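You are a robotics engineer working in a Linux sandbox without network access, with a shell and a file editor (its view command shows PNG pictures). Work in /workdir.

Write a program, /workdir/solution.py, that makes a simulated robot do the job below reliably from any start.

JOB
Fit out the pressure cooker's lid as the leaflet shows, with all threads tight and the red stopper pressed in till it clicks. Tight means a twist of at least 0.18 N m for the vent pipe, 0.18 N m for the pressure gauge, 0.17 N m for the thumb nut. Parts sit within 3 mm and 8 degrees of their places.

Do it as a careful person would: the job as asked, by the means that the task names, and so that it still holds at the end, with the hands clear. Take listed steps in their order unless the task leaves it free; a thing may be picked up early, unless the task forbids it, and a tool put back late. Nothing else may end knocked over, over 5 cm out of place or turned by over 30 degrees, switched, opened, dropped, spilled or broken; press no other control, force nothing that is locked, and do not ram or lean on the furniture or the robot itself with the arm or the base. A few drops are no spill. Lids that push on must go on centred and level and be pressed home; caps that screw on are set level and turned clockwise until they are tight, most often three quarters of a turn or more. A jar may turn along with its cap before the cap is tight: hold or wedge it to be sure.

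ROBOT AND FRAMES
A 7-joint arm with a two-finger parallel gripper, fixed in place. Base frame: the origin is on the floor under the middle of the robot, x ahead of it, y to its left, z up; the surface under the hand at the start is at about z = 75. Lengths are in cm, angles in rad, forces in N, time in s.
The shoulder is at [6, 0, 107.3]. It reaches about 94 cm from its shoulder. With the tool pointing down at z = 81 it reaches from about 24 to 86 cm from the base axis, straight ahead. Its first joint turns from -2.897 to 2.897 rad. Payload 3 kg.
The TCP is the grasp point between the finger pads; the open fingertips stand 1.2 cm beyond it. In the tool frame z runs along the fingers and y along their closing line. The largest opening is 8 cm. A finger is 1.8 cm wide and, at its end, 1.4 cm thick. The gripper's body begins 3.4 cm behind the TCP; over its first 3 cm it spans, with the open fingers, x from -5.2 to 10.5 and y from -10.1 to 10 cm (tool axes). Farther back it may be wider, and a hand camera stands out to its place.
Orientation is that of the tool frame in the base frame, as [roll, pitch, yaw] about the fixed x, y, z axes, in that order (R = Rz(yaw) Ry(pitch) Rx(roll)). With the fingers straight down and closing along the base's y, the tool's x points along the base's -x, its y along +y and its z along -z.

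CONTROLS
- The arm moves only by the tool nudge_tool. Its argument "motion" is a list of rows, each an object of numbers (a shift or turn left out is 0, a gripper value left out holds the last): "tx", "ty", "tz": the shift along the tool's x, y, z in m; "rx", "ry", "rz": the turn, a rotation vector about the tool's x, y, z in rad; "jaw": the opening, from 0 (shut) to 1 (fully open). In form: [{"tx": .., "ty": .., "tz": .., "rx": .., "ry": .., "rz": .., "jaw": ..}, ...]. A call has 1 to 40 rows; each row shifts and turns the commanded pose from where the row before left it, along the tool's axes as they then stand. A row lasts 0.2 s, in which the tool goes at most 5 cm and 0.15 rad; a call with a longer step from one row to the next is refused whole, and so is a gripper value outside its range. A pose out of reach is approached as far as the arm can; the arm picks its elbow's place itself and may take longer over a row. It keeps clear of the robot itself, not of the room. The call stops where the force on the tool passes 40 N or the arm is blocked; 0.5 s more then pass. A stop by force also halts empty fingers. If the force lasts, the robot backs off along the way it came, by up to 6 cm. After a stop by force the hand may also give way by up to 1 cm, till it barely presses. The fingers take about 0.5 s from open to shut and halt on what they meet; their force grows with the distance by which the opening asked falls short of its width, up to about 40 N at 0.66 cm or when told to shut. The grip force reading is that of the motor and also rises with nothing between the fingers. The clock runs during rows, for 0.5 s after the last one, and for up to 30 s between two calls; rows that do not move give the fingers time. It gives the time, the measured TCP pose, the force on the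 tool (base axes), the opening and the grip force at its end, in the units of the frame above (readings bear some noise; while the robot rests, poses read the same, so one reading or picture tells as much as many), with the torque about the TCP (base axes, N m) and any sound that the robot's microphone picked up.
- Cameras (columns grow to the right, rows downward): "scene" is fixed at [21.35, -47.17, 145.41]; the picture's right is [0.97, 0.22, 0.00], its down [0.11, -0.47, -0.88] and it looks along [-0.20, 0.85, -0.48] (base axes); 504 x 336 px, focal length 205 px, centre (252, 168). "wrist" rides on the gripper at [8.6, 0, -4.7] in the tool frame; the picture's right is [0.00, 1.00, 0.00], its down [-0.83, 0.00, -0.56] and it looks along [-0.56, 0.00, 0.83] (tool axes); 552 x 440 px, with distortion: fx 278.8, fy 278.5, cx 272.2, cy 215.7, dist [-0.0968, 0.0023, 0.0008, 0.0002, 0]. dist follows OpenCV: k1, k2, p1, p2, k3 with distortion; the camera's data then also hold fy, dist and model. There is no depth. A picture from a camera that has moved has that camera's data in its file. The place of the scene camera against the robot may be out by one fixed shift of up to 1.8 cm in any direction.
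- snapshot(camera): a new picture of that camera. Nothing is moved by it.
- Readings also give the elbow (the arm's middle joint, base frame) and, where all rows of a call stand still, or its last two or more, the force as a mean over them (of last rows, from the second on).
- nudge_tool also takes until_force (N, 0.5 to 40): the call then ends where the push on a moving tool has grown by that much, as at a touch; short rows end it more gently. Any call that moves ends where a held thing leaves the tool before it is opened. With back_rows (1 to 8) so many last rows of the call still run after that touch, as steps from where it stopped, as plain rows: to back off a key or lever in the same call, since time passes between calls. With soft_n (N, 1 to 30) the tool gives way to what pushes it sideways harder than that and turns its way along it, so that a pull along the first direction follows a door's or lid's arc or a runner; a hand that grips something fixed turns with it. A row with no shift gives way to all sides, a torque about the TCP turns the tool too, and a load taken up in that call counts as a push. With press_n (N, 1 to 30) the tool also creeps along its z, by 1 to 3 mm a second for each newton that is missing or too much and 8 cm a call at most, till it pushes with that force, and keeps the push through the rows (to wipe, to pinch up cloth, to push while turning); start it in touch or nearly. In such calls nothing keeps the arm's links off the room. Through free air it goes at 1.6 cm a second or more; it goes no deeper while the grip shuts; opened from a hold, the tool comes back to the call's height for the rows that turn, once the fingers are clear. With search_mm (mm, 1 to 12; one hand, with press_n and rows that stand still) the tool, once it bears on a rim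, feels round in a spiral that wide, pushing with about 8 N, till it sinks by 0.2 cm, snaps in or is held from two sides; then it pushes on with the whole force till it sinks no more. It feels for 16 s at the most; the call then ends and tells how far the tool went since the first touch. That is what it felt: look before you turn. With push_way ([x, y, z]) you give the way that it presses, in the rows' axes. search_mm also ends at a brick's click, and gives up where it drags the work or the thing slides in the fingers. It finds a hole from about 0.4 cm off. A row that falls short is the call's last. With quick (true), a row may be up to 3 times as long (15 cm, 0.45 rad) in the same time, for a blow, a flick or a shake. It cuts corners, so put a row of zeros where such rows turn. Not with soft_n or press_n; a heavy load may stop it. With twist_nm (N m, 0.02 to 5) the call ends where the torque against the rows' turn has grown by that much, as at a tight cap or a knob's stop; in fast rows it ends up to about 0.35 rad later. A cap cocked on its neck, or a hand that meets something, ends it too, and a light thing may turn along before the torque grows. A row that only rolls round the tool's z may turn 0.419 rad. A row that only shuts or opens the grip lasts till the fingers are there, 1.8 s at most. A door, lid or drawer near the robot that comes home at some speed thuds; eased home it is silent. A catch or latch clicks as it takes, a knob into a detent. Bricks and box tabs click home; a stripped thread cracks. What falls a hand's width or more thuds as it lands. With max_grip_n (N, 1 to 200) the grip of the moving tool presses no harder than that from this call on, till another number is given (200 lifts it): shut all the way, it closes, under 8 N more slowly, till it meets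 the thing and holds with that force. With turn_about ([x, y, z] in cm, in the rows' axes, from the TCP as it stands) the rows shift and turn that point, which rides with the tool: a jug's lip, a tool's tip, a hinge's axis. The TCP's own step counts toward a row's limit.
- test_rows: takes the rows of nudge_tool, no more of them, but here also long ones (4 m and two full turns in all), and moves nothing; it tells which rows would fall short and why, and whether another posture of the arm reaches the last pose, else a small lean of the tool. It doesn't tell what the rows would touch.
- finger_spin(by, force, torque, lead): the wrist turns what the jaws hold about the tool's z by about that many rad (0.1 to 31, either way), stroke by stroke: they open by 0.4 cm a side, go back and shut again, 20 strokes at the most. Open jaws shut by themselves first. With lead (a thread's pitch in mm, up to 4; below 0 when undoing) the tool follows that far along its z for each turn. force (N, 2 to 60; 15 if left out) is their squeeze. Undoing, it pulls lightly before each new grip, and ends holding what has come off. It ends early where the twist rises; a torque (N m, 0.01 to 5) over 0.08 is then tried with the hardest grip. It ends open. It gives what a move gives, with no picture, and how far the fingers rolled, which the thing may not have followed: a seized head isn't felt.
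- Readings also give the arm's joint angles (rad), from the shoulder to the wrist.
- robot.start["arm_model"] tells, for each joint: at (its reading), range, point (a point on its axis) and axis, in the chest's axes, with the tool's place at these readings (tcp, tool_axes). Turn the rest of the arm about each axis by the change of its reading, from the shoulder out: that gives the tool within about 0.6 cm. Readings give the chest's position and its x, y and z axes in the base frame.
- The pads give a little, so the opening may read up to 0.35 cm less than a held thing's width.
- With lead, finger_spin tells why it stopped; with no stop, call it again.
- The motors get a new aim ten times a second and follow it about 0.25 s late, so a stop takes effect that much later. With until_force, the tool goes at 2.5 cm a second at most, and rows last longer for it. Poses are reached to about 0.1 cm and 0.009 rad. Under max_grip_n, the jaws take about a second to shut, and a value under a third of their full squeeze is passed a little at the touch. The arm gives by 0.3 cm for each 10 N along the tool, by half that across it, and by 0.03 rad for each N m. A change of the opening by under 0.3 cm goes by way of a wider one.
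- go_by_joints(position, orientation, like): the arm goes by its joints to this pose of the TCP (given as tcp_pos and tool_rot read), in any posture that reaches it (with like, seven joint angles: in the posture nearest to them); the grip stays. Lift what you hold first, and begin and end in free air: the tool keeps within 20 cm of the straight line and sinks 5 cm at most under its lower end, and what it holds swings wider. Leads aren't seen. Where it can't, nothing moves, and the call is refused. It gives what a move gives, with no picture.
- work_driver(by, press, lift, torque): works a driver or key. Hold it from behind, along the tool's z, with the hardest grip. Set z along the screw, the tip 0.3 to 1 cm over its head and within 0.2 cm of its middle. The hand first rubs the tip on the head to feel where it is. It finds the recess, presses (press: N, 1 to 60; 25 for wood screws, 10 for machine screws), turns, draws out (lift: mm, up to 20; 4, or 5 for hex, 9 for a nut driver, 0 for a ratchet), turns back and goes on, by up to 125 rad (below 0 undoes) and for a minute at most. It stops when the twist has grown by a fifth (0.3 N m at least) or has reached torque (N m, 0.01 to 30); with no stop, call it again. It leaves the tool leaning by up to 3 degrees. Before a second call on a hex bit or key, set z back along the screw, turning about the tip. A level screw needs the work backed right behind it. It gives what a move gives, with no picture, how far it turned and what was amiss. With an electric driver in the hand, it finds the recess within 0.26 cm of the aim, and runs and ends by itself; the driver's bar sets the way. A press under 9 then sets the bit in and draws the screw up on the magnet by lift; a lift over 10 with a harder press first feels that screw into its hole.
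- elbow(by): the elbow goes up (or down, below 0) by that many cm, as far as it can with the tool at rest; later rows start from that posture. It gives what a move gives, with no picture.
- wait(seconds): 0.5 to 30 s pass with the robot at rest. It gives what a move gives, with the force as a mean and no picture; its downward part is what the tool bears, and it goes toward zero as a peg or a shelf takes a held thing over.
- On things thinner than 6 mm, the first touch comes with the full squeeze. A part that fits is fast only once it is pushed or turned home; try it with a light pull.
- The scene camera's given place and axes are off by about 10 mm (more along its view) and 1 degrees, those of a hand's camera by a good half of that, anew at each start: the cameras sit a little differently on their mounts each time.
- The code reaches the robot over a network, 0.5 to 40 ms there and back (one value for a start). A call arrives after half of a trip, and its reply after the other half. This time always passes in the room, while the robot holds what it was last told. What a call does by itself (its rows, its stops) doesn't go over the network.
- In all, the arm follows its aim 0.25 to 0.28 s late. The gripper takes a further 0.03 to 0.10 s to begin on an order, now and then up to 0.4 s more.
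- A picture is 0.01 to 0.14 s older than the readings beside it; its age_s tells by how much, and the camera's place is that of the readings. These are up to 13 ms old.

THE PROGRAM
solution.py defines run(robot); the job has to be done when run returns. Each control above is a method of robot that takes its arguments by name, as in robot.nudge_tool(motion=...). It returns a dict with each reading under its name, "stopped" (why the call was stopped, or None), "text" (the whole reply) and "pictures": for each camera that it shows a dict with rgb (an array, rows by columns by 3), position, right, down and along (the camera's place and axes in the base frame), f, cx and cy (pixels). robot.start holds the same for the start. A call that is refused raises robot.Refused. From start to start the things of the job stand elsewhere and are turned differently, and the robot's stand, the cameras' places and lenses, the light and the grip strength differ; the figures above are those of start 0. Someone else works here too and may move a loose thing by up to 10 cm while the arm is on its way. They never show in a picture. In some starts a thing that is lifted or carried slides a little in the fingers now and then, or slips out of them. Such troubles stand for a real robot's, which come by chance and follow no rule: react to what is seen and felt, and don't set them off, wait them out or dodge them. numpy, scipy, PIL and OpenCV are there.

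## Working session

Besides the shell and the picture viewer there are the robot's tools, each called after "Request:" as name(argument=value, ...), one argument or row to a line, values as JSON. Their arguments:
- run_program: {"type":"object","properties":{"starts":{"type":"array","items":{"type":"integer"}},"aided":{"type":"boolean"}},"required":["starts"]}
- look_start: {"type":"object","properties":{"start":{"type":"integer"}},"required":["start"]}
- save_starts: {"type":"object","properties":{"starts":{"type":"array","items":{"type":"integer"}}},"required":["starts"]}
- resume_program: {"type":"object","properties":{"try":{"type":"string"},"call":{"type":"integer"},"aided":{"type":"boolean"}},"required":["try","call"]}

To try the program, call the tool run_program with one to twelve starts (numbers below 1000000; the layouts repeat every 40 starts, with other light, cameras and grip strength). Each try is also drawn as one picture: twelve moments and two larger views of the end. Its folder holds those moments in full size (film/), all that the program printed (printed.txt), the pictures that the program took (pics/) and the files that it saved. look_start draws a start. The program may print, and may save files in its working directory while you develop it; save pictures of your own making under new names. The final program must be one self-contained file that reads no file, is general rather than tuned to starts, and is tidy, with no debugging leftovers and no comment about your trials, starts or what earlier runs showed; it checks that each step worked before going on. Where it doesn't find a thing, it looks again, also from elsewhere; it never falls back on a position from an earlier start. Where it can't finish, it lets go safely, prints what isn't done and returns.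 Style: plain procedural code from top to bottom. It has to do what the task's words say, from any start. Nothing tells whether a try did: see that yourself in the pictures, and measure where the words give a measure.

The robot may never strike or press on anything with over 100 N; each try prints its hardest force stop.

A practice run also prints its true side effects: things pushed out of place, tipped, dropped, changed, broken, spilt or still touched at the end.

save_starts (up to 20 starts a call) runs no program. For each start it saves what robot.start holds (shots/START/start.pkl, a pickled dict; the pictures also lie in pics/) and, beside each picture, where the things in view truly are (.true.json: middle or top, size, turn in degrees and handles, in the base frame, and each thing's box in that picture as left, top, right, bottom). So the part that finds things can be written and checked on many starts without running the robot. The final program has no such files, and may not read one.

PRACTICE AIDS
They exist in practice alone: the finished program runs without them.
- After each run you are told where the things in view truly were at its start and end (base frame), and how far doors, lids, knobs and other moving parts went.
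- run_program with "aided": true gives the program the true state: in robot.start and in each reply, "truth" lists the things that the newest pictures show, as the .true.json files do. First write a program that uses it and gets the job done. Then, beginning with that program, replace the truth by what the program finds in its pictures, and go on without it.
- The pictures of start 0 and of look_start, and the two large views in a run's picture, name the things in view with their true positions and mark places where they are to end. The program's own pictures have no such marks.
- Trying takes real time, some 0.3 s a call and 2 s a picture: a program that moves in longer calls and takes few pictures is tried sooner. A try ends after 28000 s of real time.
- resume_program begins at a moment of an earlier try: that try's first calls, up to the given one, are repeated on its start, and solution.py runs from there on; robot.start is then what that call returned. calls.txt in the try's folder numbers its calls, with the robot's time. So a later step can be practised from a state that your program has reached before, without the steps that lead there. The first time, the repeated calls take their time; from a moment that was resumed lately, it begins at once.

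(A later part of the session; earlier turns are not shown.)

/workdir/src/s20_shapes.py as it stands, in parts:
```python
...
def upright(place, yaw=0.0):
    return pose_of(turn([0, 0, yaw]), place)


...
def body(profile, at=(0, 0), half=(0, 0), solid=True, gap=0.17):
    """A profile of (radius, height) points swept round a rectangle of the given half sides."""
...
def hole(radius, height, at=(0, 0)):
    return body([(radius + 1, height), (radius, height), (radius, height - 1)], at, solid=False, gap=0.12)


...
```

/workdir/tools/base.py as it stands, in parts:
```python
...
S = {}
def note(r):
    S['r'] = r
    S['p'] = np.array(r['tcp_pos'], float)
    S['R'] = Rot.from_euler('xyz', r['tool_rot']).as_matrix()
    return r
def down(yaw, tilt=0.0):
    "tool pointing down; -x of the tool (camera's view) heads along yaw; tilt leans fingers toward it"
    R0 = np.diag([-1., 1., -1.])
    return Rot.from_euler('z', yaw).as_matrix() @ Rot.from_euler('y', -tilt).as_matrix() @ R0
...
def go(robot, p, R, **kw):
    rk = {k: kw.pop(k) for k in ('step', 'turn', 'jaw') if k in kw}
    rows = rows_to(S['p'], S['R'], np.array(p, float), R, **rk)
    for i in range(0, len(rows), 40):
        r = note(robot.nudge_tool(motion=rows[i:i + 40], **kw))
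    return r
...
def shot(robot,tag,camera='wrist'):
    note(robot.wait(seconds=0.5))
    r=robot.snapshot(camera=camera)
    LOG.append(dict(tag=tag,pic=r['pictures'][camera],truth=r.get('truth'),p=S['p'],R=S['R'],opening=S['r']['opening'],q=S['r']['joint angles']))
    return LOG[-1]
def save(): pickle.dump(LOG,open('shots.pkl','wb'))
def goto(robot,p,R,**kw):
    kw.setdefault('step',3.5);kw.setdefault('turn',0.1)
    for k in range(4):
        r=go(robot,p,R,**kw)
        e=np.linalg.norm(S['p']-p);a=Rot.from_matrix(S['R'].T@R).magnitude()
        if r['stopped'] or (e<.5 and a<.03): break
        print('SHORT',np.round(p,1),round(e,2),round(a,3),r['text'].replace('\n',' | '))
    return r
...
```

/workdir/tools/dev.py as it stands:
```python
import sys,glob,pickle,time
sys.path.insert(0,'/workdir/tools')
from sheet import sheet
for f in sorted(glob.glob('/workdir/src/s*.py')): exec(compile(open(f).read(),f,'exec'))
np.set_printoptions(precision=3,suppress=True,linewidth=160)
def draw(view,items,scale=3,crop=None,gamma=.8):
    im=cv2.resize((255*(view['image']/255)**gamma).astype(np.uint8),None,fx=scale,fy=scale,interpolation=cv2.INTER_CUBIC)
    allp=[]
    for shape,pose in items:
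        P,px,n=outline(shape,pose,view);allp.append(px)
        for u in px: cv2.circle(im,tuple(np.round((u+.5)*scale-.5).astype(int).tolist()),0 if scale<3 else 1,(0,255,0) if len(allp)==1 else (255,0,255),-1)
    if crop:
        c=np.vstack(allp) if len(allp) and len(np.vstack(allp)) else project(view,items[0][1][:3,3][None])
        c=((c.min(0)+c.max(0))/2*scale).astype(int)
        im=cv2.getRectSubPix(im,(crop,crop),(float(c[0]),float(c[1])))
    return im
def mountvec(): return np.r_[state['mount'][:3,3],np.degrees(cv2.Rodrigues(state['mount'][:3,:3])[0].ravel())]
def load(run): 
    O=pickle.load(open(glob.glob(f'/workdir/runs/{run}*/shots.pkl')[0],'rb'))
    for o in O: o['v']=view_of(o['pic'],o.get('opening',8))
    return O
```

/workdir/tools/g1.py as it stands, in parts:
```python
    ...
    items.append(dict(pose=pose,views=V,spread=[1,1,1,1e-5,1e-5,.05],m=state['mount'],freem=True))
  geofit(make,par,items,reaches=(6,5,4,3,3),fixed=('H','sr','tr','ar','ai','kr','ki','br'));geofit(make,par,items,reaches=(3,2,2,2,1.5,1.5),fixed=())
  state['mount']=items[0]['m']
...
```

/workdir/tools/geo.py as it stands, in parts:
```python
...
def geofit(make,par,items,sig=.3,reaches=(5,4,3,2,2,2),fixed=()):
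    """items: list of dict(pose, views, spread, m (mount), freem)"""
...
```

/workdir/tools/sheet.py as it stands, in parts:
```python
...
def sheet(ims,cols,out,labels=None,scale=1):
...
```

View /workdir/v/a.png

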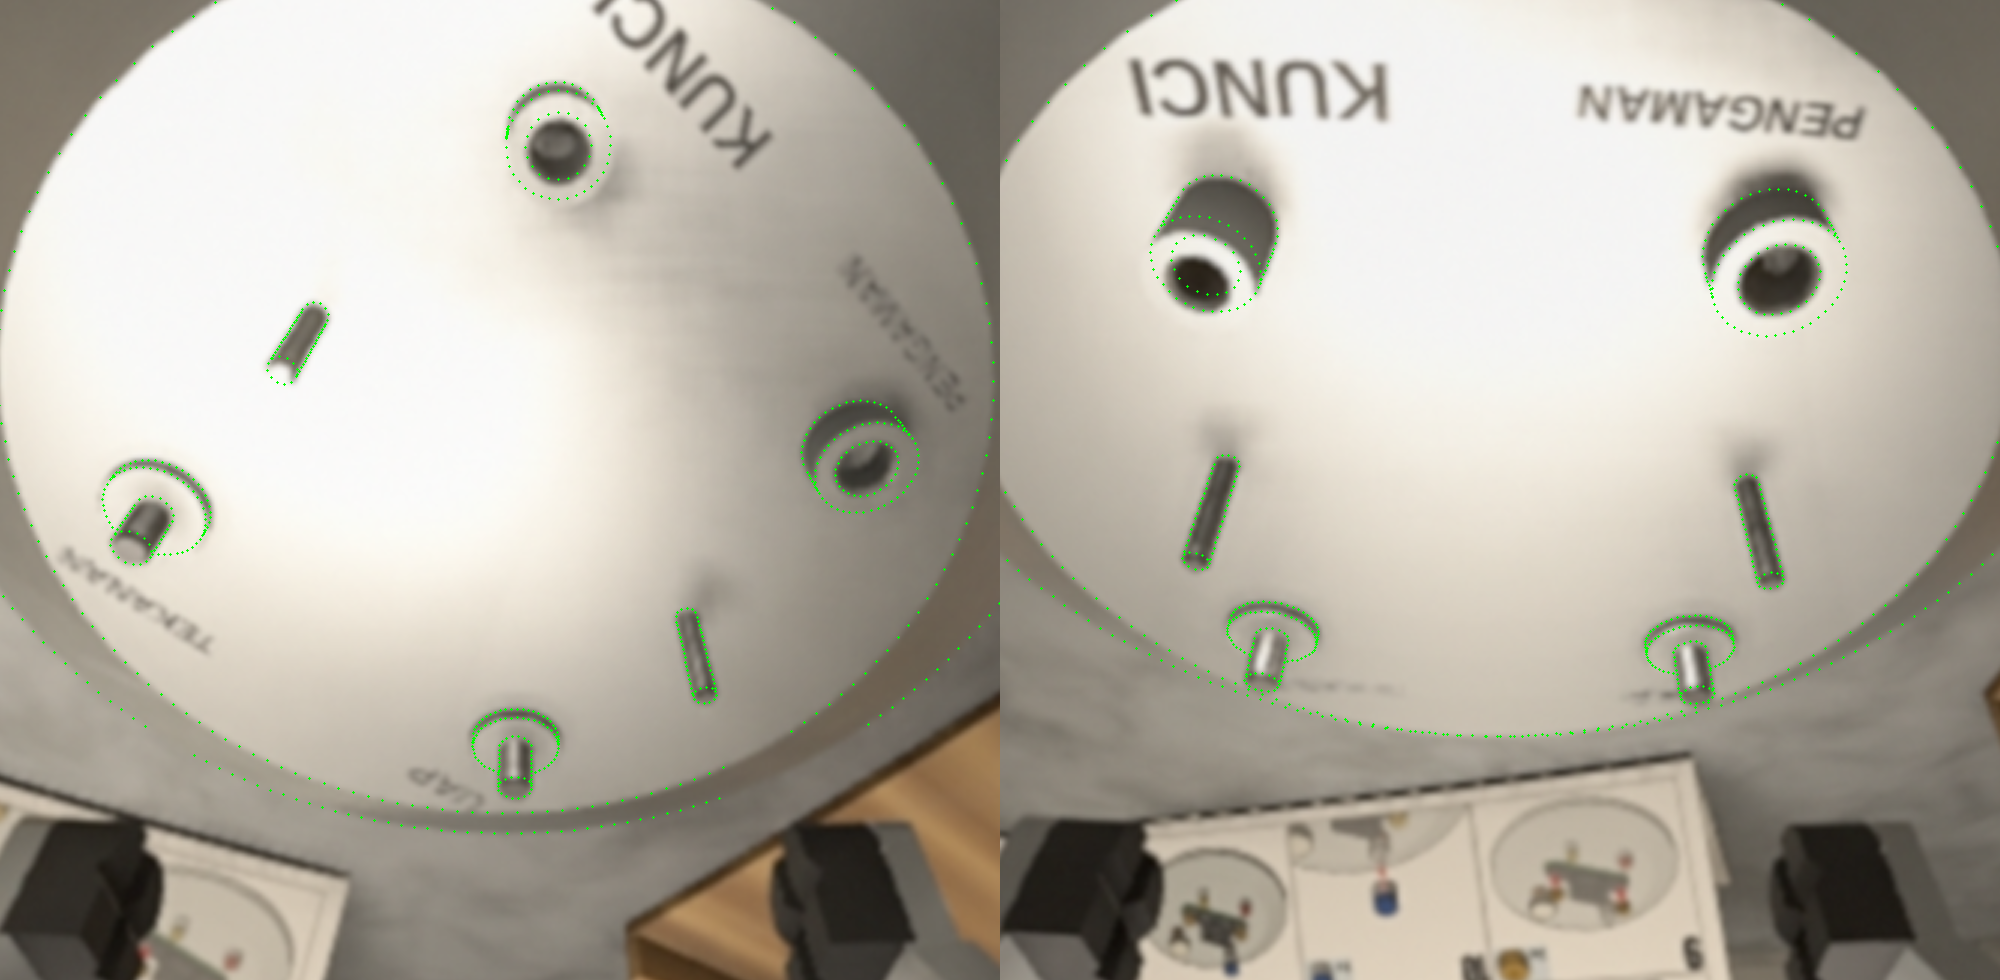

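```bash
cd /workdir/tools; export OMP_NUM_THREADS=1 OPENBLAS_NUM_THREADS=1; python3 - <<'E'
s=open('g1.py').read()
s=s.replace("sy=-.75","sy=-1.").replace("ay=-6.9","ay=-7.2").replace("ky=-6.9","ky=-7.2").replace("kh=1.6","kh=1.8").replace("r=12.,","r=12.2,").replace("ah=1.,","ah=1.1,").replace("ai=.65","ai=.72").replace("ki=.5","ki=.52").replace("kr=1.,","kr=.95,").replace("sh=3.1","sh=3.0")
s=s.replace("reaches=(6,5,4,3,3),fixed=('H','sr','tr','ar','ai','kr','ki','br'))","reaches=(4,3,3),fixed=tuple(k for k in par if k!='rim'))").replace("1.5,1.5),fixed=())","1.5,1.5),fixed=('H','R','r','bx','by','sx','sy','ax','ay','kx','ky'))")
open('g1.py','w').write(s)
E
python3 g1.py
cat > g2.py <<'E'
from geo import *
M=pickle.load(open('/workdir/v/mounts.pkl','rb'))
O8=load('006');O10=load('007')
def V(O,tag,idx): 
    L=[o['v'] for o in O if o['tag']==tag];return [L[i] for i in idx]
FL=[.5,.5,.1,1e-5,1e-5,1e-5]
def it(m,views,pl,yaw=0,spread=FL,R=None): 
    p=upright(pl,np.radians(yaw))
    if R is not None:p[:3,:3]=R
    return dict(m=M[m],views=views,pose=p,spread=spread)
state['doubt']=.2
J={}
J['washer']=(lambda p:[body([(0,0),(p['r'],0),(p['r'],p['h']),(p['i'],p['h']),(p['i'],0)])],dict(r=1.3,h=.6,i=.55),[it(1,V(O8,'fibre washer',(0,1,2)),(52,29,76.7)),it(1,V(O8,'fibre washer',(3,4,5)),(52,20,76.7))],())
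J['weight']=(lambda p:[body([(0,0),(p['r']-.05,0),(p['r'],.05),(p['r'],p['m']),(p['R'],p['m']+.01),(p['R'],p['h']-p['c']),(p['R']-p['c'],p['h']),(0,p['h'])])],dict(r=1.58,R=1.6,m=1.8,h=3,c=.15),[it(1,V(O8,'valve weight',(0,1,2)),(59.4,41.1,75))],('m',))
J['pin']=(lambda p:[body([(0,0),(p['r']-p['t'],0),(p['r'],p['t']),(p['r'],p['m']),(p['R'],p['m']),(p['R'],p['h']-p['c']),(p['R']-p['c'],p['h']),(0,p['h'])],gap=.12)],dict(r=.37,t=.1,R=.8,m=2.0,h=3.3,c=.1),[it(1,V(O8,'lock pin',(0,1,2)),(54.2,38.9,75))],())
J['stopper']=(lambda p:[body([(0,0),(p['r']-p['t'],0),(p['r'],p['t']),(p['r'],p['m']),(p['R'],p['m']),(p['R'],p['h']-p['c']),(p['R']-p['c'],p['h']),(0,p['h'])],gap=.12)],dict(r=.57,t=.1,R=1.05,m=1.1,h=2.2,c=.1),[it(1,V(O8,'safety stopper',(0,1,2)),(64.7,24,75.8))],())
J['gauge']=(lambda p:[body([(0,0),(p['r'],0),(p['r'],p['m']),(p['R'],p['m']),(p['R'],p['h']-p['c']),(p['R']-p['c'],p['h']),(0,p['h'])]),hole(p['f'],p['h'])],dict(r=1.1,R=2.4,m=1.8,h=3.4,c=.12,f=2.2),[it(1,V(O8,'pressure gauge',(1,2)),(46,30.8,75)),it(0,V(O10,'gauge',(0,1,2)),(46.2,50.2,75))],())
J['pipe']=(lambda p:[body([(0,0),(p['R'],0),(p['R'],p['m']),(p['r'],p['m']),(p['r'],p['h']-p['c']),(p['r']-p['c'],p['h']),(0,p['h'])],gap=.14)],dict(r=.4,R=1.3,m=1.6,h=3.8,c=.1),[it(0,V(O10,'gauge',(3,4,5)),(55.8,51.5,75))],())
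J['nut']=(lambda p:[body([(0,0),(p['r'],0),(p['r'],p['h']),(p['i'],p['h']),(p['i'],0)])],dict(r=1.15,h=1.4,i=.35),[it(0,V(O10,'nut',(0,1)),(55,-26.5,75.8)),it(1,V(O8,'lid handle',(0,1,2)),(74.5,-44,75.8))],())
YF=[.5,.5,.1,1e-5,1e-5,.03]
J['shield']=(lambda p:[body([(0,0),(p['r'],0),(p['r'],p['h']),(0,p['h'])],half=(p['l'],0),gap=.25)]+[hole(p['i'],p['h'],(s*p['x'],0)) for s in(-1,1)],dict(r=1.6,h=.8,l=6.2,i=.38,x=6.2),[it(1,V(O8,'heat shield',(0,1,2))+V(O8,'lid handle',(0,1,2)),(61.6,-35.8,76.8),-92,YF)],())
def handle(p):
    c=p['c']
    return [body([(0,0),(p['r'],0),(p['r'],p['h']),(0,p['h'])],half=(6.2,0),gap=.25),
     body([(0,p['b']),(.2,p['b']),(.2+c,p['b']+c),(.2+c,p['t']-c),(.2,p['t']),(0,p['t'])],half=(p['bl']-.2-c,p['bw']-.2-c),gap=.25)]+[hole(p['i'],p['h'],(s*6.2,0)) for s in(-1,1)]+[body([(0,p['h']),(.05,p['h']),(.05,p['b']),(0,p['b'])],(s*p['px'],0),(p['pl']-.05,p['pw']-.05),gap=.25) for s in(-1,1)]
J['handle']=(handle,dict(r=1.3,h=.8,i=.38,b=3.4,t=5.,c=.2,bl=3.5,bw=1.,px=2.7,pl=.5,pw=.8),[it(1,V(O8,'heat shield',(0,1,2))+V(O8,'lid handle',(0,1,2)),(70.9,-31.3,75.8),132,YF)],())
I=[]
for n,(mk,par,items,fx) in J.items():
    if len(sys.argv)>1 and n not in sys.argv[1:]: continue
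    print('==',n)
    geofit(mk,par,items,reaches=(5,4,3),fixed=tuple(par))
    geofit(mk,par,items,sig=.1,reaches=(4,3,3,2,2,2),fixed=fx)
    state['mount']=items[0]['m']
    big=n in('shield','handle')
    if n!='shield':
      for v in items[0]['views'][-2:]: I.append(draw(v,[(mk(par),items[0]['pose'])],2 if big else 4,480,.6))
sheet(I,4,'/workdir/v/a.png')
E
python3 g2.py
```

```text
[51.858  3.854 78.803] 0.8585939792765376 [ 0.771 -0.437 -0.703 -0.49  -0.372  0.08 ]
[62.096 -4.896 78.729] 0.705842327669261 [ 0.211 -0.156 -0.577  0.311 -0.327  0.347]
support 0.669 mad 0.363
rim=1.606(0.005)
[51.854  3.856 78.796] [-93.42    0.001] [ 0.783 -0.42  -0.695 -0.453 -0.381  0.042]
[62.079 -4.897 78.725] [-87.996   0.001] [ 0.209 -0.131 -0.567  0.37  -0.318  0.322]
support 0.695 mad 0.315
rim=1.611(0.006) br=1.305(0.004) bh=0.363(0.010) tr=0.488(0.004) th=1.883(0.013) sr=0.284(0.003) sh=3.005(0.016) ar=1.192(0.004) ah=1.115(0.010) ai=0.719(0.006) kr=0.939(0.004) kh=2.025(0.011) ki=0.523(0.007)
[51.852  3.855 78.799] [-93.437   0.001] [ 0.784 -0.39  -0.7   -0.404 -0.382  0.047]
[62.087 -4.894 78.747] [-88.065   0.001] [ 0.243 -0.085 -0.578  0.41  -0.388  0.366]
== washer
support 0.687 mad 0.422

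[51.976 29.072 76.762] [-0.  0.] [ 0.243 -0.085 -0.578  0.41  -0.388  0.366]
[52.027 19.987 76.678] [-0.  0.] [ 0.243 -0.085 -0.578  0.41  -0.388  0.366]
support 0.69 mad 0.342
r=1.295(0.004) h=0.583(0.013) i=0.576(0.011)
[51.972 29.084 76.78 ] [-0.  0.] [ 0.243 -0.085 -0.578  0.41  -0.388  0.366]
[52.032 19.982 76.7  ] [-0.  0.] [ 0.243 -0.085 -0.578  0.41  -0.388  0.366]
== weight
support 0.652 mad 0.572

[59.489 41.113 74.982] [-0.  0.] [ 0.243 -0.085 -0.578  0.41  -0.388  0.366]
support 0.69 mad 0.442
r=1.603(0.009) R=1.598(0.006) h=3.016(0.022) c=0.201(0.008)
[59.475 41.129 74.996] [-0.  0.] [ 0.243 -0.085 -0.578  0.41  -0.388  0.366]
== pin
support 0.689 mad 0.455

[54.202 38.993 75.053] [-0.  0.] [ 0.243 -0.085 -0.578  0.41  -0.388  0.366]
support 0.763 mad 0.305
r=0.379(0.009) t=0.178(0.058) R=0.781(0.008) m=2.079(0.051) h=3.309(0.054) c=0.055(0.046)
[54.196 38.996 75.007] [-0.  0.] [ 0.243 -0.085 -0.578  0.41  -0.388  0.366]
== stopper
support 0.687 mad 0.38

[64.754 24.04  75.885] [-0.  0.] [ 0.243 -0.085 -0.578  0.41  -0.388  0.366]
support 0.715 mad 0.252
r=0.584(0.014) t=0.167(0.058) R=1.028(0.008) m=1.122(0.044) h=2.222(0.048) c=0.101(0.049)
[64.692 24.052 75.9  ] [-0.  0.] [ 0.243 -0.085 -0.578  0.41  -0.388  0.366]
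== gauge
support 0.602 mad 0.686

[46.298 30.743 74.979] [-0.  0.] [ 0.243 -0.085 -0.578  0.41  -0.388  0.366]
[46.233 50.215 75.026] [-0.  0.] [ 0.784 -0.39  -0.7   -0.404 -0.382  0.047]
support 0.739 mad 0.277
r=1.090(0.016) R=2.379(0.003) m=1.939(0.025) h=3.424(0.024) c=0.213(0.004) f=2.162(0.003)
[46.159 30.802 75.014] [0. 0.] [ 0.243 -0.085 -0.578  0.41  -0.388  0.366]
[46.216 50.197 75.032] [-0.  0.] [ 0.784 -0.39  -0.7   -0.404 -0.382  0.047]
== pipe
support 0.611 mad 0.439

[55.808 51.535 74.989] [-0.  0.] [ 0.784 -0.39  -0.7   -0.404 -0.382  0.047]
support 0.636 mad 0.29
r=0.392(0.007) R=1.327(0.006) m=1.496(0.020) h=3.761(0.052) c=0.184(0.063)
[55.801 51.53  75.087] [-0.  0.] [ 0.784 -0.39  -0.7   -0.404 -0.382  0.047]
== nut
support 0.724 mad 0.364

[ 55.003 -26.46   75.844] [-0.  0.] [ 0.784 -0.39  -0.7   -0.404 -0.382  0.047]
[ 74.478 -43.929  75.831] [-0.  0.] [ 0.243 -0.085 -0.578  0.41  -0.388  0.366]
support 0.757 mad 0.249
r=1.153(0.006) h=1.361(0.018) i=0.313(0.011)
[ 55.002 -26.456  75.88 ] [0. 0.] [ 0.784 -0.39  -0.7   -0.404 -0.382  0.047]
[ 74.481 -43.926  75.859] [0. 0.] [ 0.243 -0.085 -0.578  0.41  -0.388  0.366]
== shield
support 0.675 mad 0.558

[ 61.702 -35.79   76.81 ] [-92.29   0.  ] [ 0.243 -0.085 -0.578  0.41  -0.388  0.366]
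support 0.77 mad 0.376
r=1.573(0.004) h=0.753(0.015) l=6.213(0.009) i=0.344(0.006) x=6.190(0.010)
[ 61.696 -35.782  76.862] [-92.196   0.   ] [ 0.243 -0.085 -0.578  0.41  -0.388  0.366]
== handle
support 0.563 mad 0.577

[ 70.977 -31.254  75.901] [132.002   0.   ] [ 0.243 -0.085 -0.578  0.41  -0.388  0.366]
support 0.713 mad 0.336
r=1.273(0.006) h=0.866(0.014) i=0.336(0.009) b=3.459(0.026) t=4.883(0.022) c=0.135(0.034) bl=3.243(0.015) bw=1.059(0.015) px=2.704(0.009) pl=0.459(0.011) pw=0.793(0.013)
[ 70.955 -31.234  75.86 ] [132.028   0.   ] [ 0.243 -0.085 -0.578  0.41  -0.388  0.366]
```

View /workdir/v/a.png

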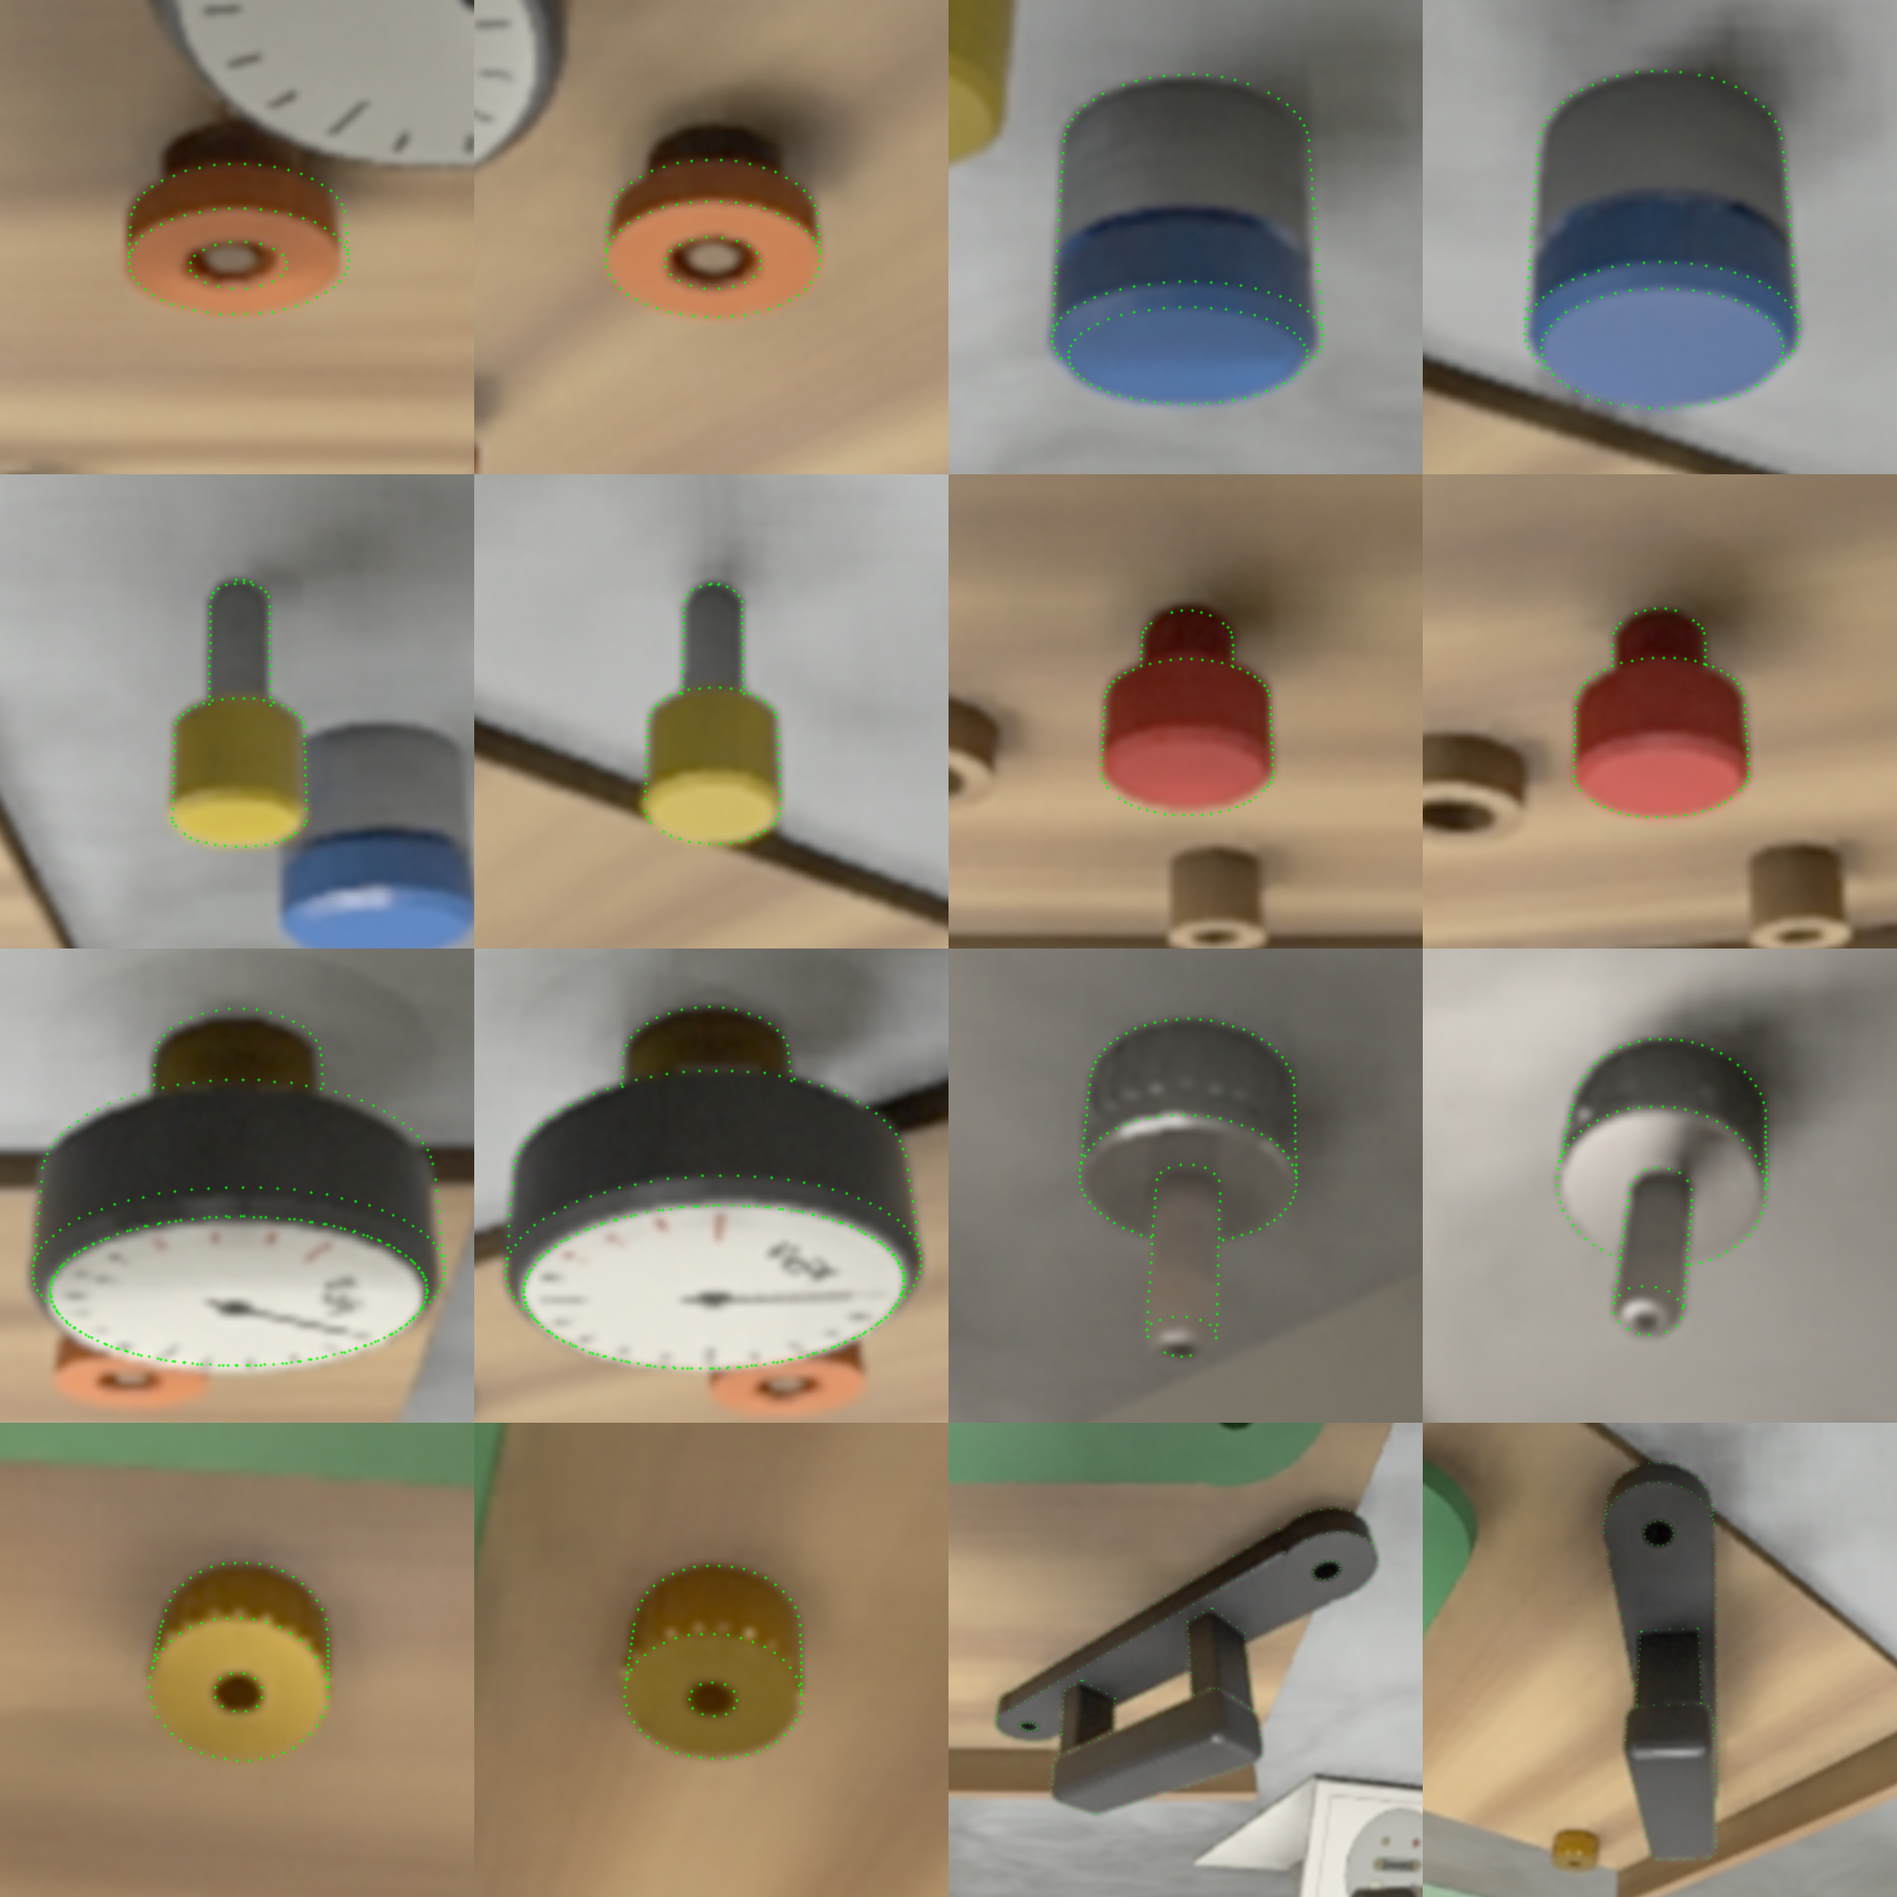

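```bash
cd /workdir; cat > tools/exp.py <<'E'
def txt(tag,r):
    t=[l for l in r['text'].split('\n') if not l.startswith(('joint','elbow','chest','tool_rot'))]
    print(tag,'|'.join(t).replace('contact_force','F').replace('tcp_pos','p').replace('grasp_force','g').replace('opening','o').replace('moment','M').replace(', ',','), '' if r['stopped'] is None else 'STOP:'+str(r['stopped']))
    return r
def exact(robot,p,R,**kw):
    p=np.array(p,float)
    goto(robot,p,R,**kw)
    go(robot,p,R)
def jaw(robot,w,**kw): return note(robot.nudge_tool(motion=[dict(jaw=w/8)],**kw))
def tr(robot,name,near=None):
    r=robot.snapshot(camera='wrist')
    L=[t for t in r['truth'] if t['name']==name]
    print('   TRUE',name,[(t['centre'],t['foot_top_z'][0],t['yaw'],t['tilt']) for t in L])
def dz(robot,d,n=None,**kw):
    n=n or int(np.ceil(abs(d)/.3))
    return note(robot.nudge_tool(motion=[dict(tz=d/n/100)]*n,**kw))
def pick(robot,c,z,yaw,w,grip=20):
    goto(robot,[*S['p'][:2],92],S['R'])
    goto(robot,[c[0],c[1],92],down(yaw),jaw=min(w+1.6,8)/8)
    exact(robot,[c[0],c[1],z+3],down(yaw))
    go(robot,[c[0],c[1],z],down(yaw),step=.6,until_force=5)
    txt('grip',jaw(robot,0,max_grip_n=grip))
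    txt('lift',go(robot,[c[0],c[1],92],down(yaw),step=2))
def over(robot,xy,z,yaw):
    goto(robot,[*xy,92],down(yaw))
    exact(robot,[*xy,z],down(yaw))
    txt('over %s'%np.round(xy,2),S['r'])
LIDP=np.array([51.852,3.855]);LA=np.radians(-93.44)
def L(x,y): return LIDP+np.array([[np.cos(LA),-np.sin(LA)],[np.sin(LA),np.cos(LA)]])@[x,y]
E
cat tools/base.py tools/exp.py > solution.py; cat >> solution.py <<'E'
def run(robot):
    note(robot.start)
    goto(robot,[45,22,90],down(0),jaw=0)
    goto(robot,[*L(0,3),82],down(0))
    txt('touch',dz(robot,3,n=20,until_force=3))
    txt('still',note(robot.wait(seconds=.5)))
    txt('zero row',dz(robot,0,n=2))
    txt('up .3',dz(robot,-.3))
    dz(robot,-3)
    for c,b in (((42,39),L(-6.2,5.8)),((42,30),L(6.2,5.8))):
        pick(robot,c,77.7,0,2.6)
        over(robot,b,82.3,0); shot(robot,'held')
        txt('down',dz(robot,2.4,n=16,until_force=4))
        txt('open',jaw(robot,3.6))
        dz(robot,-4,n=2); tr(robot,'fibre washer')
    for nm,c,z,w,b in (('vent pipe',(55.8,51.53),76.35,2.6,L(-6.2,5.8)),('pressure gauge',(46.22,50.2),77.9,4.8,L(6.2,5.8))):
        pick(robot,c,z,.8,w)
        over(robot,b,81.2+z-75,0); shot(robot,'held')
        txt('down',dz(robot,2,n=16,until_force=4)); tr(robot,nm)
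        for k in range(3):
            r=txt('spin',note(robot.finger_spin(by=12,force=15,torque=.22,lead=1.5)));tr(robot,nm)
            if 'twist' in r['text'] or 'tight' in r['text']: break
        jaw(robot,w+1)
        dz(robot,-5,n=2); tr(robot,nm)
    save()
E
```

```text
(no output)
```

Request:
run_program(
  starts=[10],
  aided=true,
)

```text
start 10: the program ran to its end; ended at 211 s after 83 calls; force stops 0; side effects: none; picture: runs/009_start10/film.png
truly, at the start (base frame, cm): cooker lid middle [51.8, 3.8, 78.4], turned -94.0 degrees; fibre washer middle [42.0, 39.0, 77.0], turned -90.0 degrees; fibre washer middle [42.0, 30.0, 77.0], turned -90.0 degrees; valve weight middle [35.1, 49.3, 76.5], turned -167.0 degrees; lock pin middle [71.5, 30.8, 76.6], turned -177.0 degrees; heat shield middle [50.0, -27.5, 77.2], turned -94.0 degrees; lid handle middle [36.1, -34.4, 77.5], turned -94.0 degrees; vent pipe middle [55.8, 51.5, 76.9], turned 74.0 degrees; pressure gauge middle [46.2, 50.2, 76.7], turned -25.0 degrees; safety stopper middle [35.0, 24.3, 76.1], turned -126.0 degrees; thumb nut middle [41.6, -18.6, 76.5], turned -29.0 degrees; thumb nut middle [55.0, -26.5, 76.5], turned -85.0 degrees; valve board middle [53.0, 34.5, 76.5], turned -90.0 degrees
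truly, at the end (base frame, cm): cooker lid middle [51.7, 3.7, 78.4], turned -94.0 degrees; fibre washer middle [57.9, 9.6, 79.5], turned -91.0 degrees; fibre washer middle [57.1, -2.8, 79.5], turned -61.0 degrees; valve weight middle [35.1, 49.3, 76.5], turned -167.0 degrees; lock pin middle [71.5, 30.8, 76.6], turned -177.0 degrees; heat shield middle [50.0, -27.5, 77.2], turned -94.0 degrees; lid handle middle [36.1, -34.4, 77.5], turned -94.0 degrees; vent pipe middle [57.9, 9.6, 81.7], turned -108.0 degrees; pressure gauge middle [53.3, 51.3, 76.7], turned -24.0 degrees; safety stopper middle [35.0, 24.3, 76.1], turned -126.0 degrees; thumb nut middle [41.6, -18.6, 76.5], turned -29.0 degrees; thumb nut middle [55.0, -26.5, 76.5], turned -85.0 degrees; handle board middle [53.0, -27.7, 76.5], turned -94.0 degrees; cooker lid leaflet middle [87.7, -5.0, 88.3], turned -74.0 degrees; valve board middle [53.0, 34.5, 76.5], turned -90.0 degrees
|p: [58.04,9.54,82.06]|F: [-0.6,0.1,0.0]|M: [0.05,0.02,0.0]|o: 2.47|g: 18.0|stopped in row 7: the force on the tool changed by as much as was asked; the commanded pose now lies on the row's line,as far along as the tool got STOP:stopped in row 7: the force on the tool changed by as much as was asked; the commanded pose now lies on the row's line, as far along as the tool got
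   TRUE vent pipe [([58.1, 9.5, 82.6], 80.6, 29.0, 3)]
spin clock: 126.2|p: [57.92,9.67,81.84]|F: [0.7,0.7,-0.1]|mean force: [-0.15,0.18,0.15]|M: [0.0,0.02,-0.02]|o: 3.89|g: 0.1|fingers rolled: 12.008|strokes: 6 
   TRUE vent pipe [([58.0, 9.7, 81.9], 80.0, 60.0, 0)]
spin clock: 176.8|p: [57.99,9.52,81.63]|F: [0.5,0.6,1.3]|mean force: [-0.01,-0.08,0.14]|M: [-0.01,-0.04,-0.01]|o: 3.92|g: 0.0|fingers rolled: 10.542|strokes: 6|stopped: the twist at the wrist rose to the torque asked for STOP:the twist at the wrist rose to the torque asked for
   TRUE vent pipe [([57.9, 9.6, 81.7], 79.8, -108.0, 0)]
   TRUE vent pipe [([57.9, 9.6, 81.7], 79.8, -108.0, 0)]
grip clock: 190.2|p: [46.28,50.14,77.9]|F: [0.5,-0.7,-0.2]|mean force: [0.04,0.11,-0.11]|M: [0.01,0.02,-0.02]|o: 0.0|g: 28.3 
lift clock: 192.3|p: [46.33,50.13,91.85]|F: [0.6,0.5,-0.3]|M: [0.02,-0.03,0.01]|o: 0.0|g: 27.7 
over [57.27 -2.68] clock: 198.0|p: [57.31,-2.69,84.1]|F: [0.2,0.7,-0.3]|M: [0.01,-0.02,-0.02]|o: 0.0|g: 27.7 
down clock: 202.8|p: [57.31,-2.73,82.18]|F: [0.9,0.2,0.5]|M: [0.01,-0.01,-0.02]|o: 0.0|g: 27.6 
   TRUE pressure gauge [([53.3, 51.3, 76.7], 75.0, -24.0, 0)]
spin clock: 204.9|p: [57.31,-2.73,82.19]|F: [0.1,0.1,0.4]|mean force: [-0.08,-0.05,0.24]|M: [-0.03,0.04,0.04]|o: 0.0|g: 27.6|fingers rolled: 0.0|strokes: 0|stopped: the jaws are shut,and hold nothing STOP:the jaws are shut, and hold nothing
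   TRUE pressure gauge [([53.3, 51.3, 76.7], 75.0, -24.0, 0)]
spin clock: 207.0|p: [57.31,-2.73,82.19]|F: [-0.8,0.3,0.4]|mean force: [0.13,-0.05,-0.07]|M: [0.01,-0.01,-0.03]|o: 0.0|g: 27.6|fingers rolled: 0.0|strokes: 0|stopped: the jaws are shut,and hold nothing STOP:the jaws are shut, and hold nothing
   TRUE pressure gauge [([53.3, 51.3, 76.7], 75.0, -24.0, 0)]
spin clock: 209.1|p: [57.31,-2.73,82.19]|F: [0.0,-0.7,-0.4]|mean force: [0.12,0.0,0.03]|M: [-0.01,-0.02,0.0]|o: 0.0|g: 28.1|fingers rolled: 0.0|strokes: 0|stopped: the jaws are shut,and hold nothing STOP:the jaws are shut, and hold nothing
   TRUE pressure gauge [([53.3, 51.3, 76.7], 75.0, -24.0, 0)]
   TRUE pressure gauge [([53.3, 51.3, 76.7], 75.0, -24.0, 0)]
```

```bash
cd /workdir; ls runs; cut -c1-260 runs/009_start10/printed.txt | head -24
```

```text
003_start8
004_start8
005_start8
006_start8
007_start10
008_start10
009_start10
touch clock: 7.5|p: [54.75,3.78,80.03]|F: [0.2,0.6,0.5]|M: [-0.03,-0.02,0.0]|o: 0.02|g: 28.2|stopped in row 15: the force on the tool changed by as much as was asked; the commanded pose now lies on the row's line,as far along as the tool got STOP:stopped in ro
still clock: 8.5|p: [54.75,3.78,80.03]|F: [0.4,0.3,-0.6]|mean force: [-0.05,0.19,0.14]|M: [0.0,-0.03,0.03]|o: 0.02|g: 28.2 
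zero row clock: 9.5|p: [54.75,3.78,80.03]|F: [0.0,-1.0,1.7]|mean force: [0.06,-0.04,-0.22]|M: [-0.02,0.0,0.02]|o: 0.02|g: 27.7 
up .3 clock: 10.2|p: [54.79,3.77,80.4]|F: [-0.3,0.3,0.7]|M: [0.01,-0.03,-0.04]|o: 0.02|g: 27.6 
grip clock: 23.6|p: [42.13,39.07,77.8]|F: [0.2,0.5,1.4]|mean force: [0.2,0.11,0.12]|M: [0.03,0.0,-0.03]|o: 2.53|g: 17.5 
lift clock: 25.7|p: [41.97,38.93,92.01]|F: [0.3,0.7,-0.3]|M: [-0.01,0.0,0.0]|o: 2.53|g: 17.2 
over [58.01  9.7 ] clock: 30.1|p: [58.01,9.67,82.34]|F: [0.1,-0.3,-0.5]|M: [0.01,0.03,-0.01]|o: 2.53|g: 17.8 
down clock: 34.0|p: [58.1,9.74,80.84]|F: [0.2,-3.1,0.3]|M: [-0.03,0.01,0.01]|o: 2.53|g: 17.3|stopped in row 11: the force on the tool changed by as much as was asked; the commanded pose now lies on the row's line,as far along as the tool got STOP:stopped in ro
open clock: 35.0|p: [58.01,9.86,80.83]|F: [0.5,-0.9,-0.6]|mean force: [0.11,-0.81,-0.26]|M: [0.0,0.02,0.02]|o: 3.64|g: 0.1 
   TRUE fibre washer [([58.0, 9.7, 79.5], 79.2, -90.0, 0), ([42.0, 30.0, 77.0], 76.7, -90.0, 0)]
grip clock: 44.6|p: [41.96,30.0,77.63]|F: [-0.3,0.2,0.0]|mean force: [0.13,-0.1,-0.16]|M: [-0.01,0.02,0.02]|o: 2.52|g: 17.4 
lift clock: 46.7|p: [42.03,29.87,91.97]|F: [0.2,0.5,0.4]|M: [-0.01,0.01,0.0]|o: 2.52|g: 17.6 
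over [57.27 -2.68] clock: 51.3|p: [57.32,-2.68,82.19]|F: [0.4,-1.1,0.0]|M: [0.02,0.02,-0.01]|o: 2.52|g: 16.8 
down clock: 54.1|p: [57.38,-2.79,81.66]|F: [-0.4,-0.2,-0.3]|M: [-0.01,0.02,0.0]|o: 2.52|g: 17.9|stopped in row 6: the force on the tool changed by as much as was asked; the commanded pose now lies on the row's line,as far along as the tool got STOP:stopped in 
open clock: 55.0|p: [57.39,-2.78,81.66]|F: [-0.2,0.4,0.1]|mean force: [0.01,0.01,-0.11]|M: [0.01,0.04,0.03]|o: 3.63|g: 0.0 
   TRUE fibre washer [([58.0, 9.7, 79.5], 79.2, -90.0, 0), ([57.2, -2.7, 79.5], 79.2, -61.0, 0)]
grip clock: 66.3|p: [55.7,51.49,76.35]|F: [0.3,-0.7,-0.6]|mean force: [0.29,0.16,-0.06]|M: [0.0,-0.01,0.0]|o: 2.52|g: 18.0 
lift clock: 68.5|p: [55.74,51.57,92.06]|F: [0.0,0.0,-1.1]|M: [-0.01,0.0,0.03]|o: 2.52|g: 17.2 
over [58.01  9.7 ] clock: 73.3|p: [57.93,9.62,82.58]|F: [-0.2,0.0,-0.9]|M: [0.0,-0.01,0.02]|o: 2.52|g: 16.8 
down clock: 76.3|p: [58.04,9.54,82.06]|F: [-0.6,0.1,0.0]|M: [0.05,0.02,0.0]|o: 2.47|g: 18.0|stopped in row 7: the force on the tool changed by as much as was asked; the commanded pose now lies on the row's line,as far along as the tool got STOP:stopped in row 
   TRUE vent pipe [([58.1, 9.5, 82.6], 80.6, 29.0, 3)]
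spin clock: 126.2|p: [57.92,9.67,81.84]|F: [0.7,0.7,-0.1]|mean force: [-0.15,0.18,0.15]|M: [0.0,0.02,-0.02]|o: 3.89|g: 0.1|fingers rolled: 12.008|strokes: 6 
   TRUE vent pipe [([58.0, 9.7, 81.9], 80.0, 60.0, 0)]
spin clock: 176.8|p: [57.99,9.52,81.63]|F: [0.5,0.6,1.3]|mean force: [-0.01,-0.08,0.14]|M: [-0.01,-0.04,-0.01]|o: 3.92|g: 0.0|fingers rolled: 10.542|strokes: 6|stopped: the twist at the wrist rose to the torque asked for STOP:the twist at the wrist rose to the
```

```bash
cd /workdir; sed -n 50,70p runs/009_start10/calls.txt | tr '\n' ';'; cat >> tools/exp.py <<'E'
import time
T0=time.time()
def where(robot,name,near):
    c=np.array(near,float)
    for k in range(3):
        goto(robot,[*S['p'][:2],92],S['R'])
        yaw=np.arctan2(c[1],c[0])
        goto(robot,[c[0],c[1],92],down(yaw),jaw=1)
        L=[t for t in robot.snapshot(camera='wrist')['truth'] if t['name']==name]
        t=min(L,key=lambda t:np.hypot(*(np.array(t['centre'][:2])-c[:2])))
        d=np.hypot(*(np.array(t['centre'][:2])-c[:2]));c=np.array(t['centre'])
        if d<1:break
    return t
def exact(robot,p,R,**kw):
    p=np.array(p,float)
    goto(robot,p,R,**kw);E=[]
    for k in range(4):
        E.append((S['p']-p).round(2).tolist())
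        if np.linalg.norm(S['p']-p)<.04: break
        go(robot,p,R)
    print('  exact',E,'t=%.0f'%(time.time()-T0))
def txt(tag,r):
    t=[l for l in r['text'].split('\n') if not l.startswith(('joint','elbow','chest','tool_rot'))]
    print(tag,'|'.join(t).replace('contact_force','F').replace('tcp_pos','p').replace('grasp_force','g').replace('opening','o').replace('moment','M').replace(', ',',').replace('the force on the tool changed by as much as was asked; the commanded pose now lies on the row\'s line,as far along as the tool got','FORCE'),'t=%.0f'%(time.time()-T0))
    return r
E
cat tools/base.py tools/exp.py > solution.py; cat >> solution.py <<'E'
def run(robot):
    global LIDP
    note(robot.start); LIDP=LIDP-[.1,.1]
    t=where(robot,'pressure gauge',(53,51))
    pick(robot,t['centre'],77.9,.8,4.8)
    over(robot,L(6.2,5.8),84.1,0); shot(robot,'held')
    txt('down',dz(robot,2,n=16,until_force=4)); tr(robot,'pressure gauge')
    for k in range(3):
        r=txt('spin',note(robot.finger_spin(by=20,force=15,torque=.22,lead=1.5)));tr(robot,'pressure gauge')
        if r['stopped']: break
    txt('grip',jaw(robot,0,max_grip_n=200))
    for k in range(8):
        txt('tw',note(robot.nudge_tool(motion=[dict(rz=.02),dict(),dict()])))
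    tr(robot,'pressure gauge')
    jaw(robot,6);dz(robot,-5,n=2)
    t=where(robot,'safety stopper',(35,24.3))
    pick(robot,t['centre'],t['foot_top_z'][0]+2.35,0,2.1)
    over(robot,L(-5,-7.2),82.7,0); shot(robot,'held')
    txt('down',dz(robot,1.6,n=16,until_force=4)); tr(robot,'safety stopper')
    for f in (5,12,20):
        txt('press',note(robot.nudge_tool(motion=[{}]*8,press_n=f))); tr(robot,'safety stopper')
    jaw(robot,3.5);dz(robot,-3,n=2);jaw(robot,0)
    txt('down',dz(robot,3,n=16,until_force=4))
    for f in (12,20,28):
        txt('press',note(robot.nudge_tool(motion=[{}]*8,press_n=f))); tr(robot,'safety stopper')
    dz(robot,-4,n=2)
    t=where(robot,'lock pin',(71.5,30.8))
    pick(robot,t['centre'],t['foot_top_z'][0]+3.35,0.4,1.6,grip=12)
    over(robot,L(5,-7.2),84.6,0); shot(robot,'held')
    txt('down',dz(robot,2.8,n=20,until_force=4,soft_n=1)); tr(robot,'lock pin')
    jaw(robot,3);dz(robot,-4,n=2);tr(robot,'lock pin')
    for nm,near,z,w in (('heat shield',(50,-27.5),1.25,3.2),('lid handle',(36,-34.4),4.6,2.2)):
        t=where(robot,nm,near)
        pick(robot,t['centre'],t['foot_top_z'][0]+z,np.radians(t['yaw'])+np.pi,w)
        over(robot,L(0,-1),82.3+z,LA+np.pi); shot(robot,'held')
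        txt('down',dz(robot,3.8,n=24,until_force=5)); tr(robot,nm)
        txt('search',note(robot.nudge_tool(motion=[{}]*4,press_n=8,search_mm=3))); tr(robot,nm)
        jaw(robot,w+1);dz(robot,-5,n=2);tr(robot,nm)
    save()
E
```

```text
50 74.3 s wait;51 74.4 s snapshot;52 76.3 s nudge_tool;53 76.4 s snapshot;54 126.2 s finger_spin;55 126.2 s snapshot;56 176.8 s finger_spin;57 176.8 s snapshot;58 178.1 s nudge_tool;59 179.0 s nudge_tool;60 179.0 s snapshot;61 180.0 s nudge_tool;62 183.4 s nudge_tool;63 184.8 s nudge_tool;64 185.5 s nudge_tool;65 187.2 s nudge_tool;66 190.2 s nudge_tool;67 192.3 s nudge_tool;68 196.2 s nudge_tool;69 197.3 s nudge_tool;70 198.0 s nudge_tool;
```

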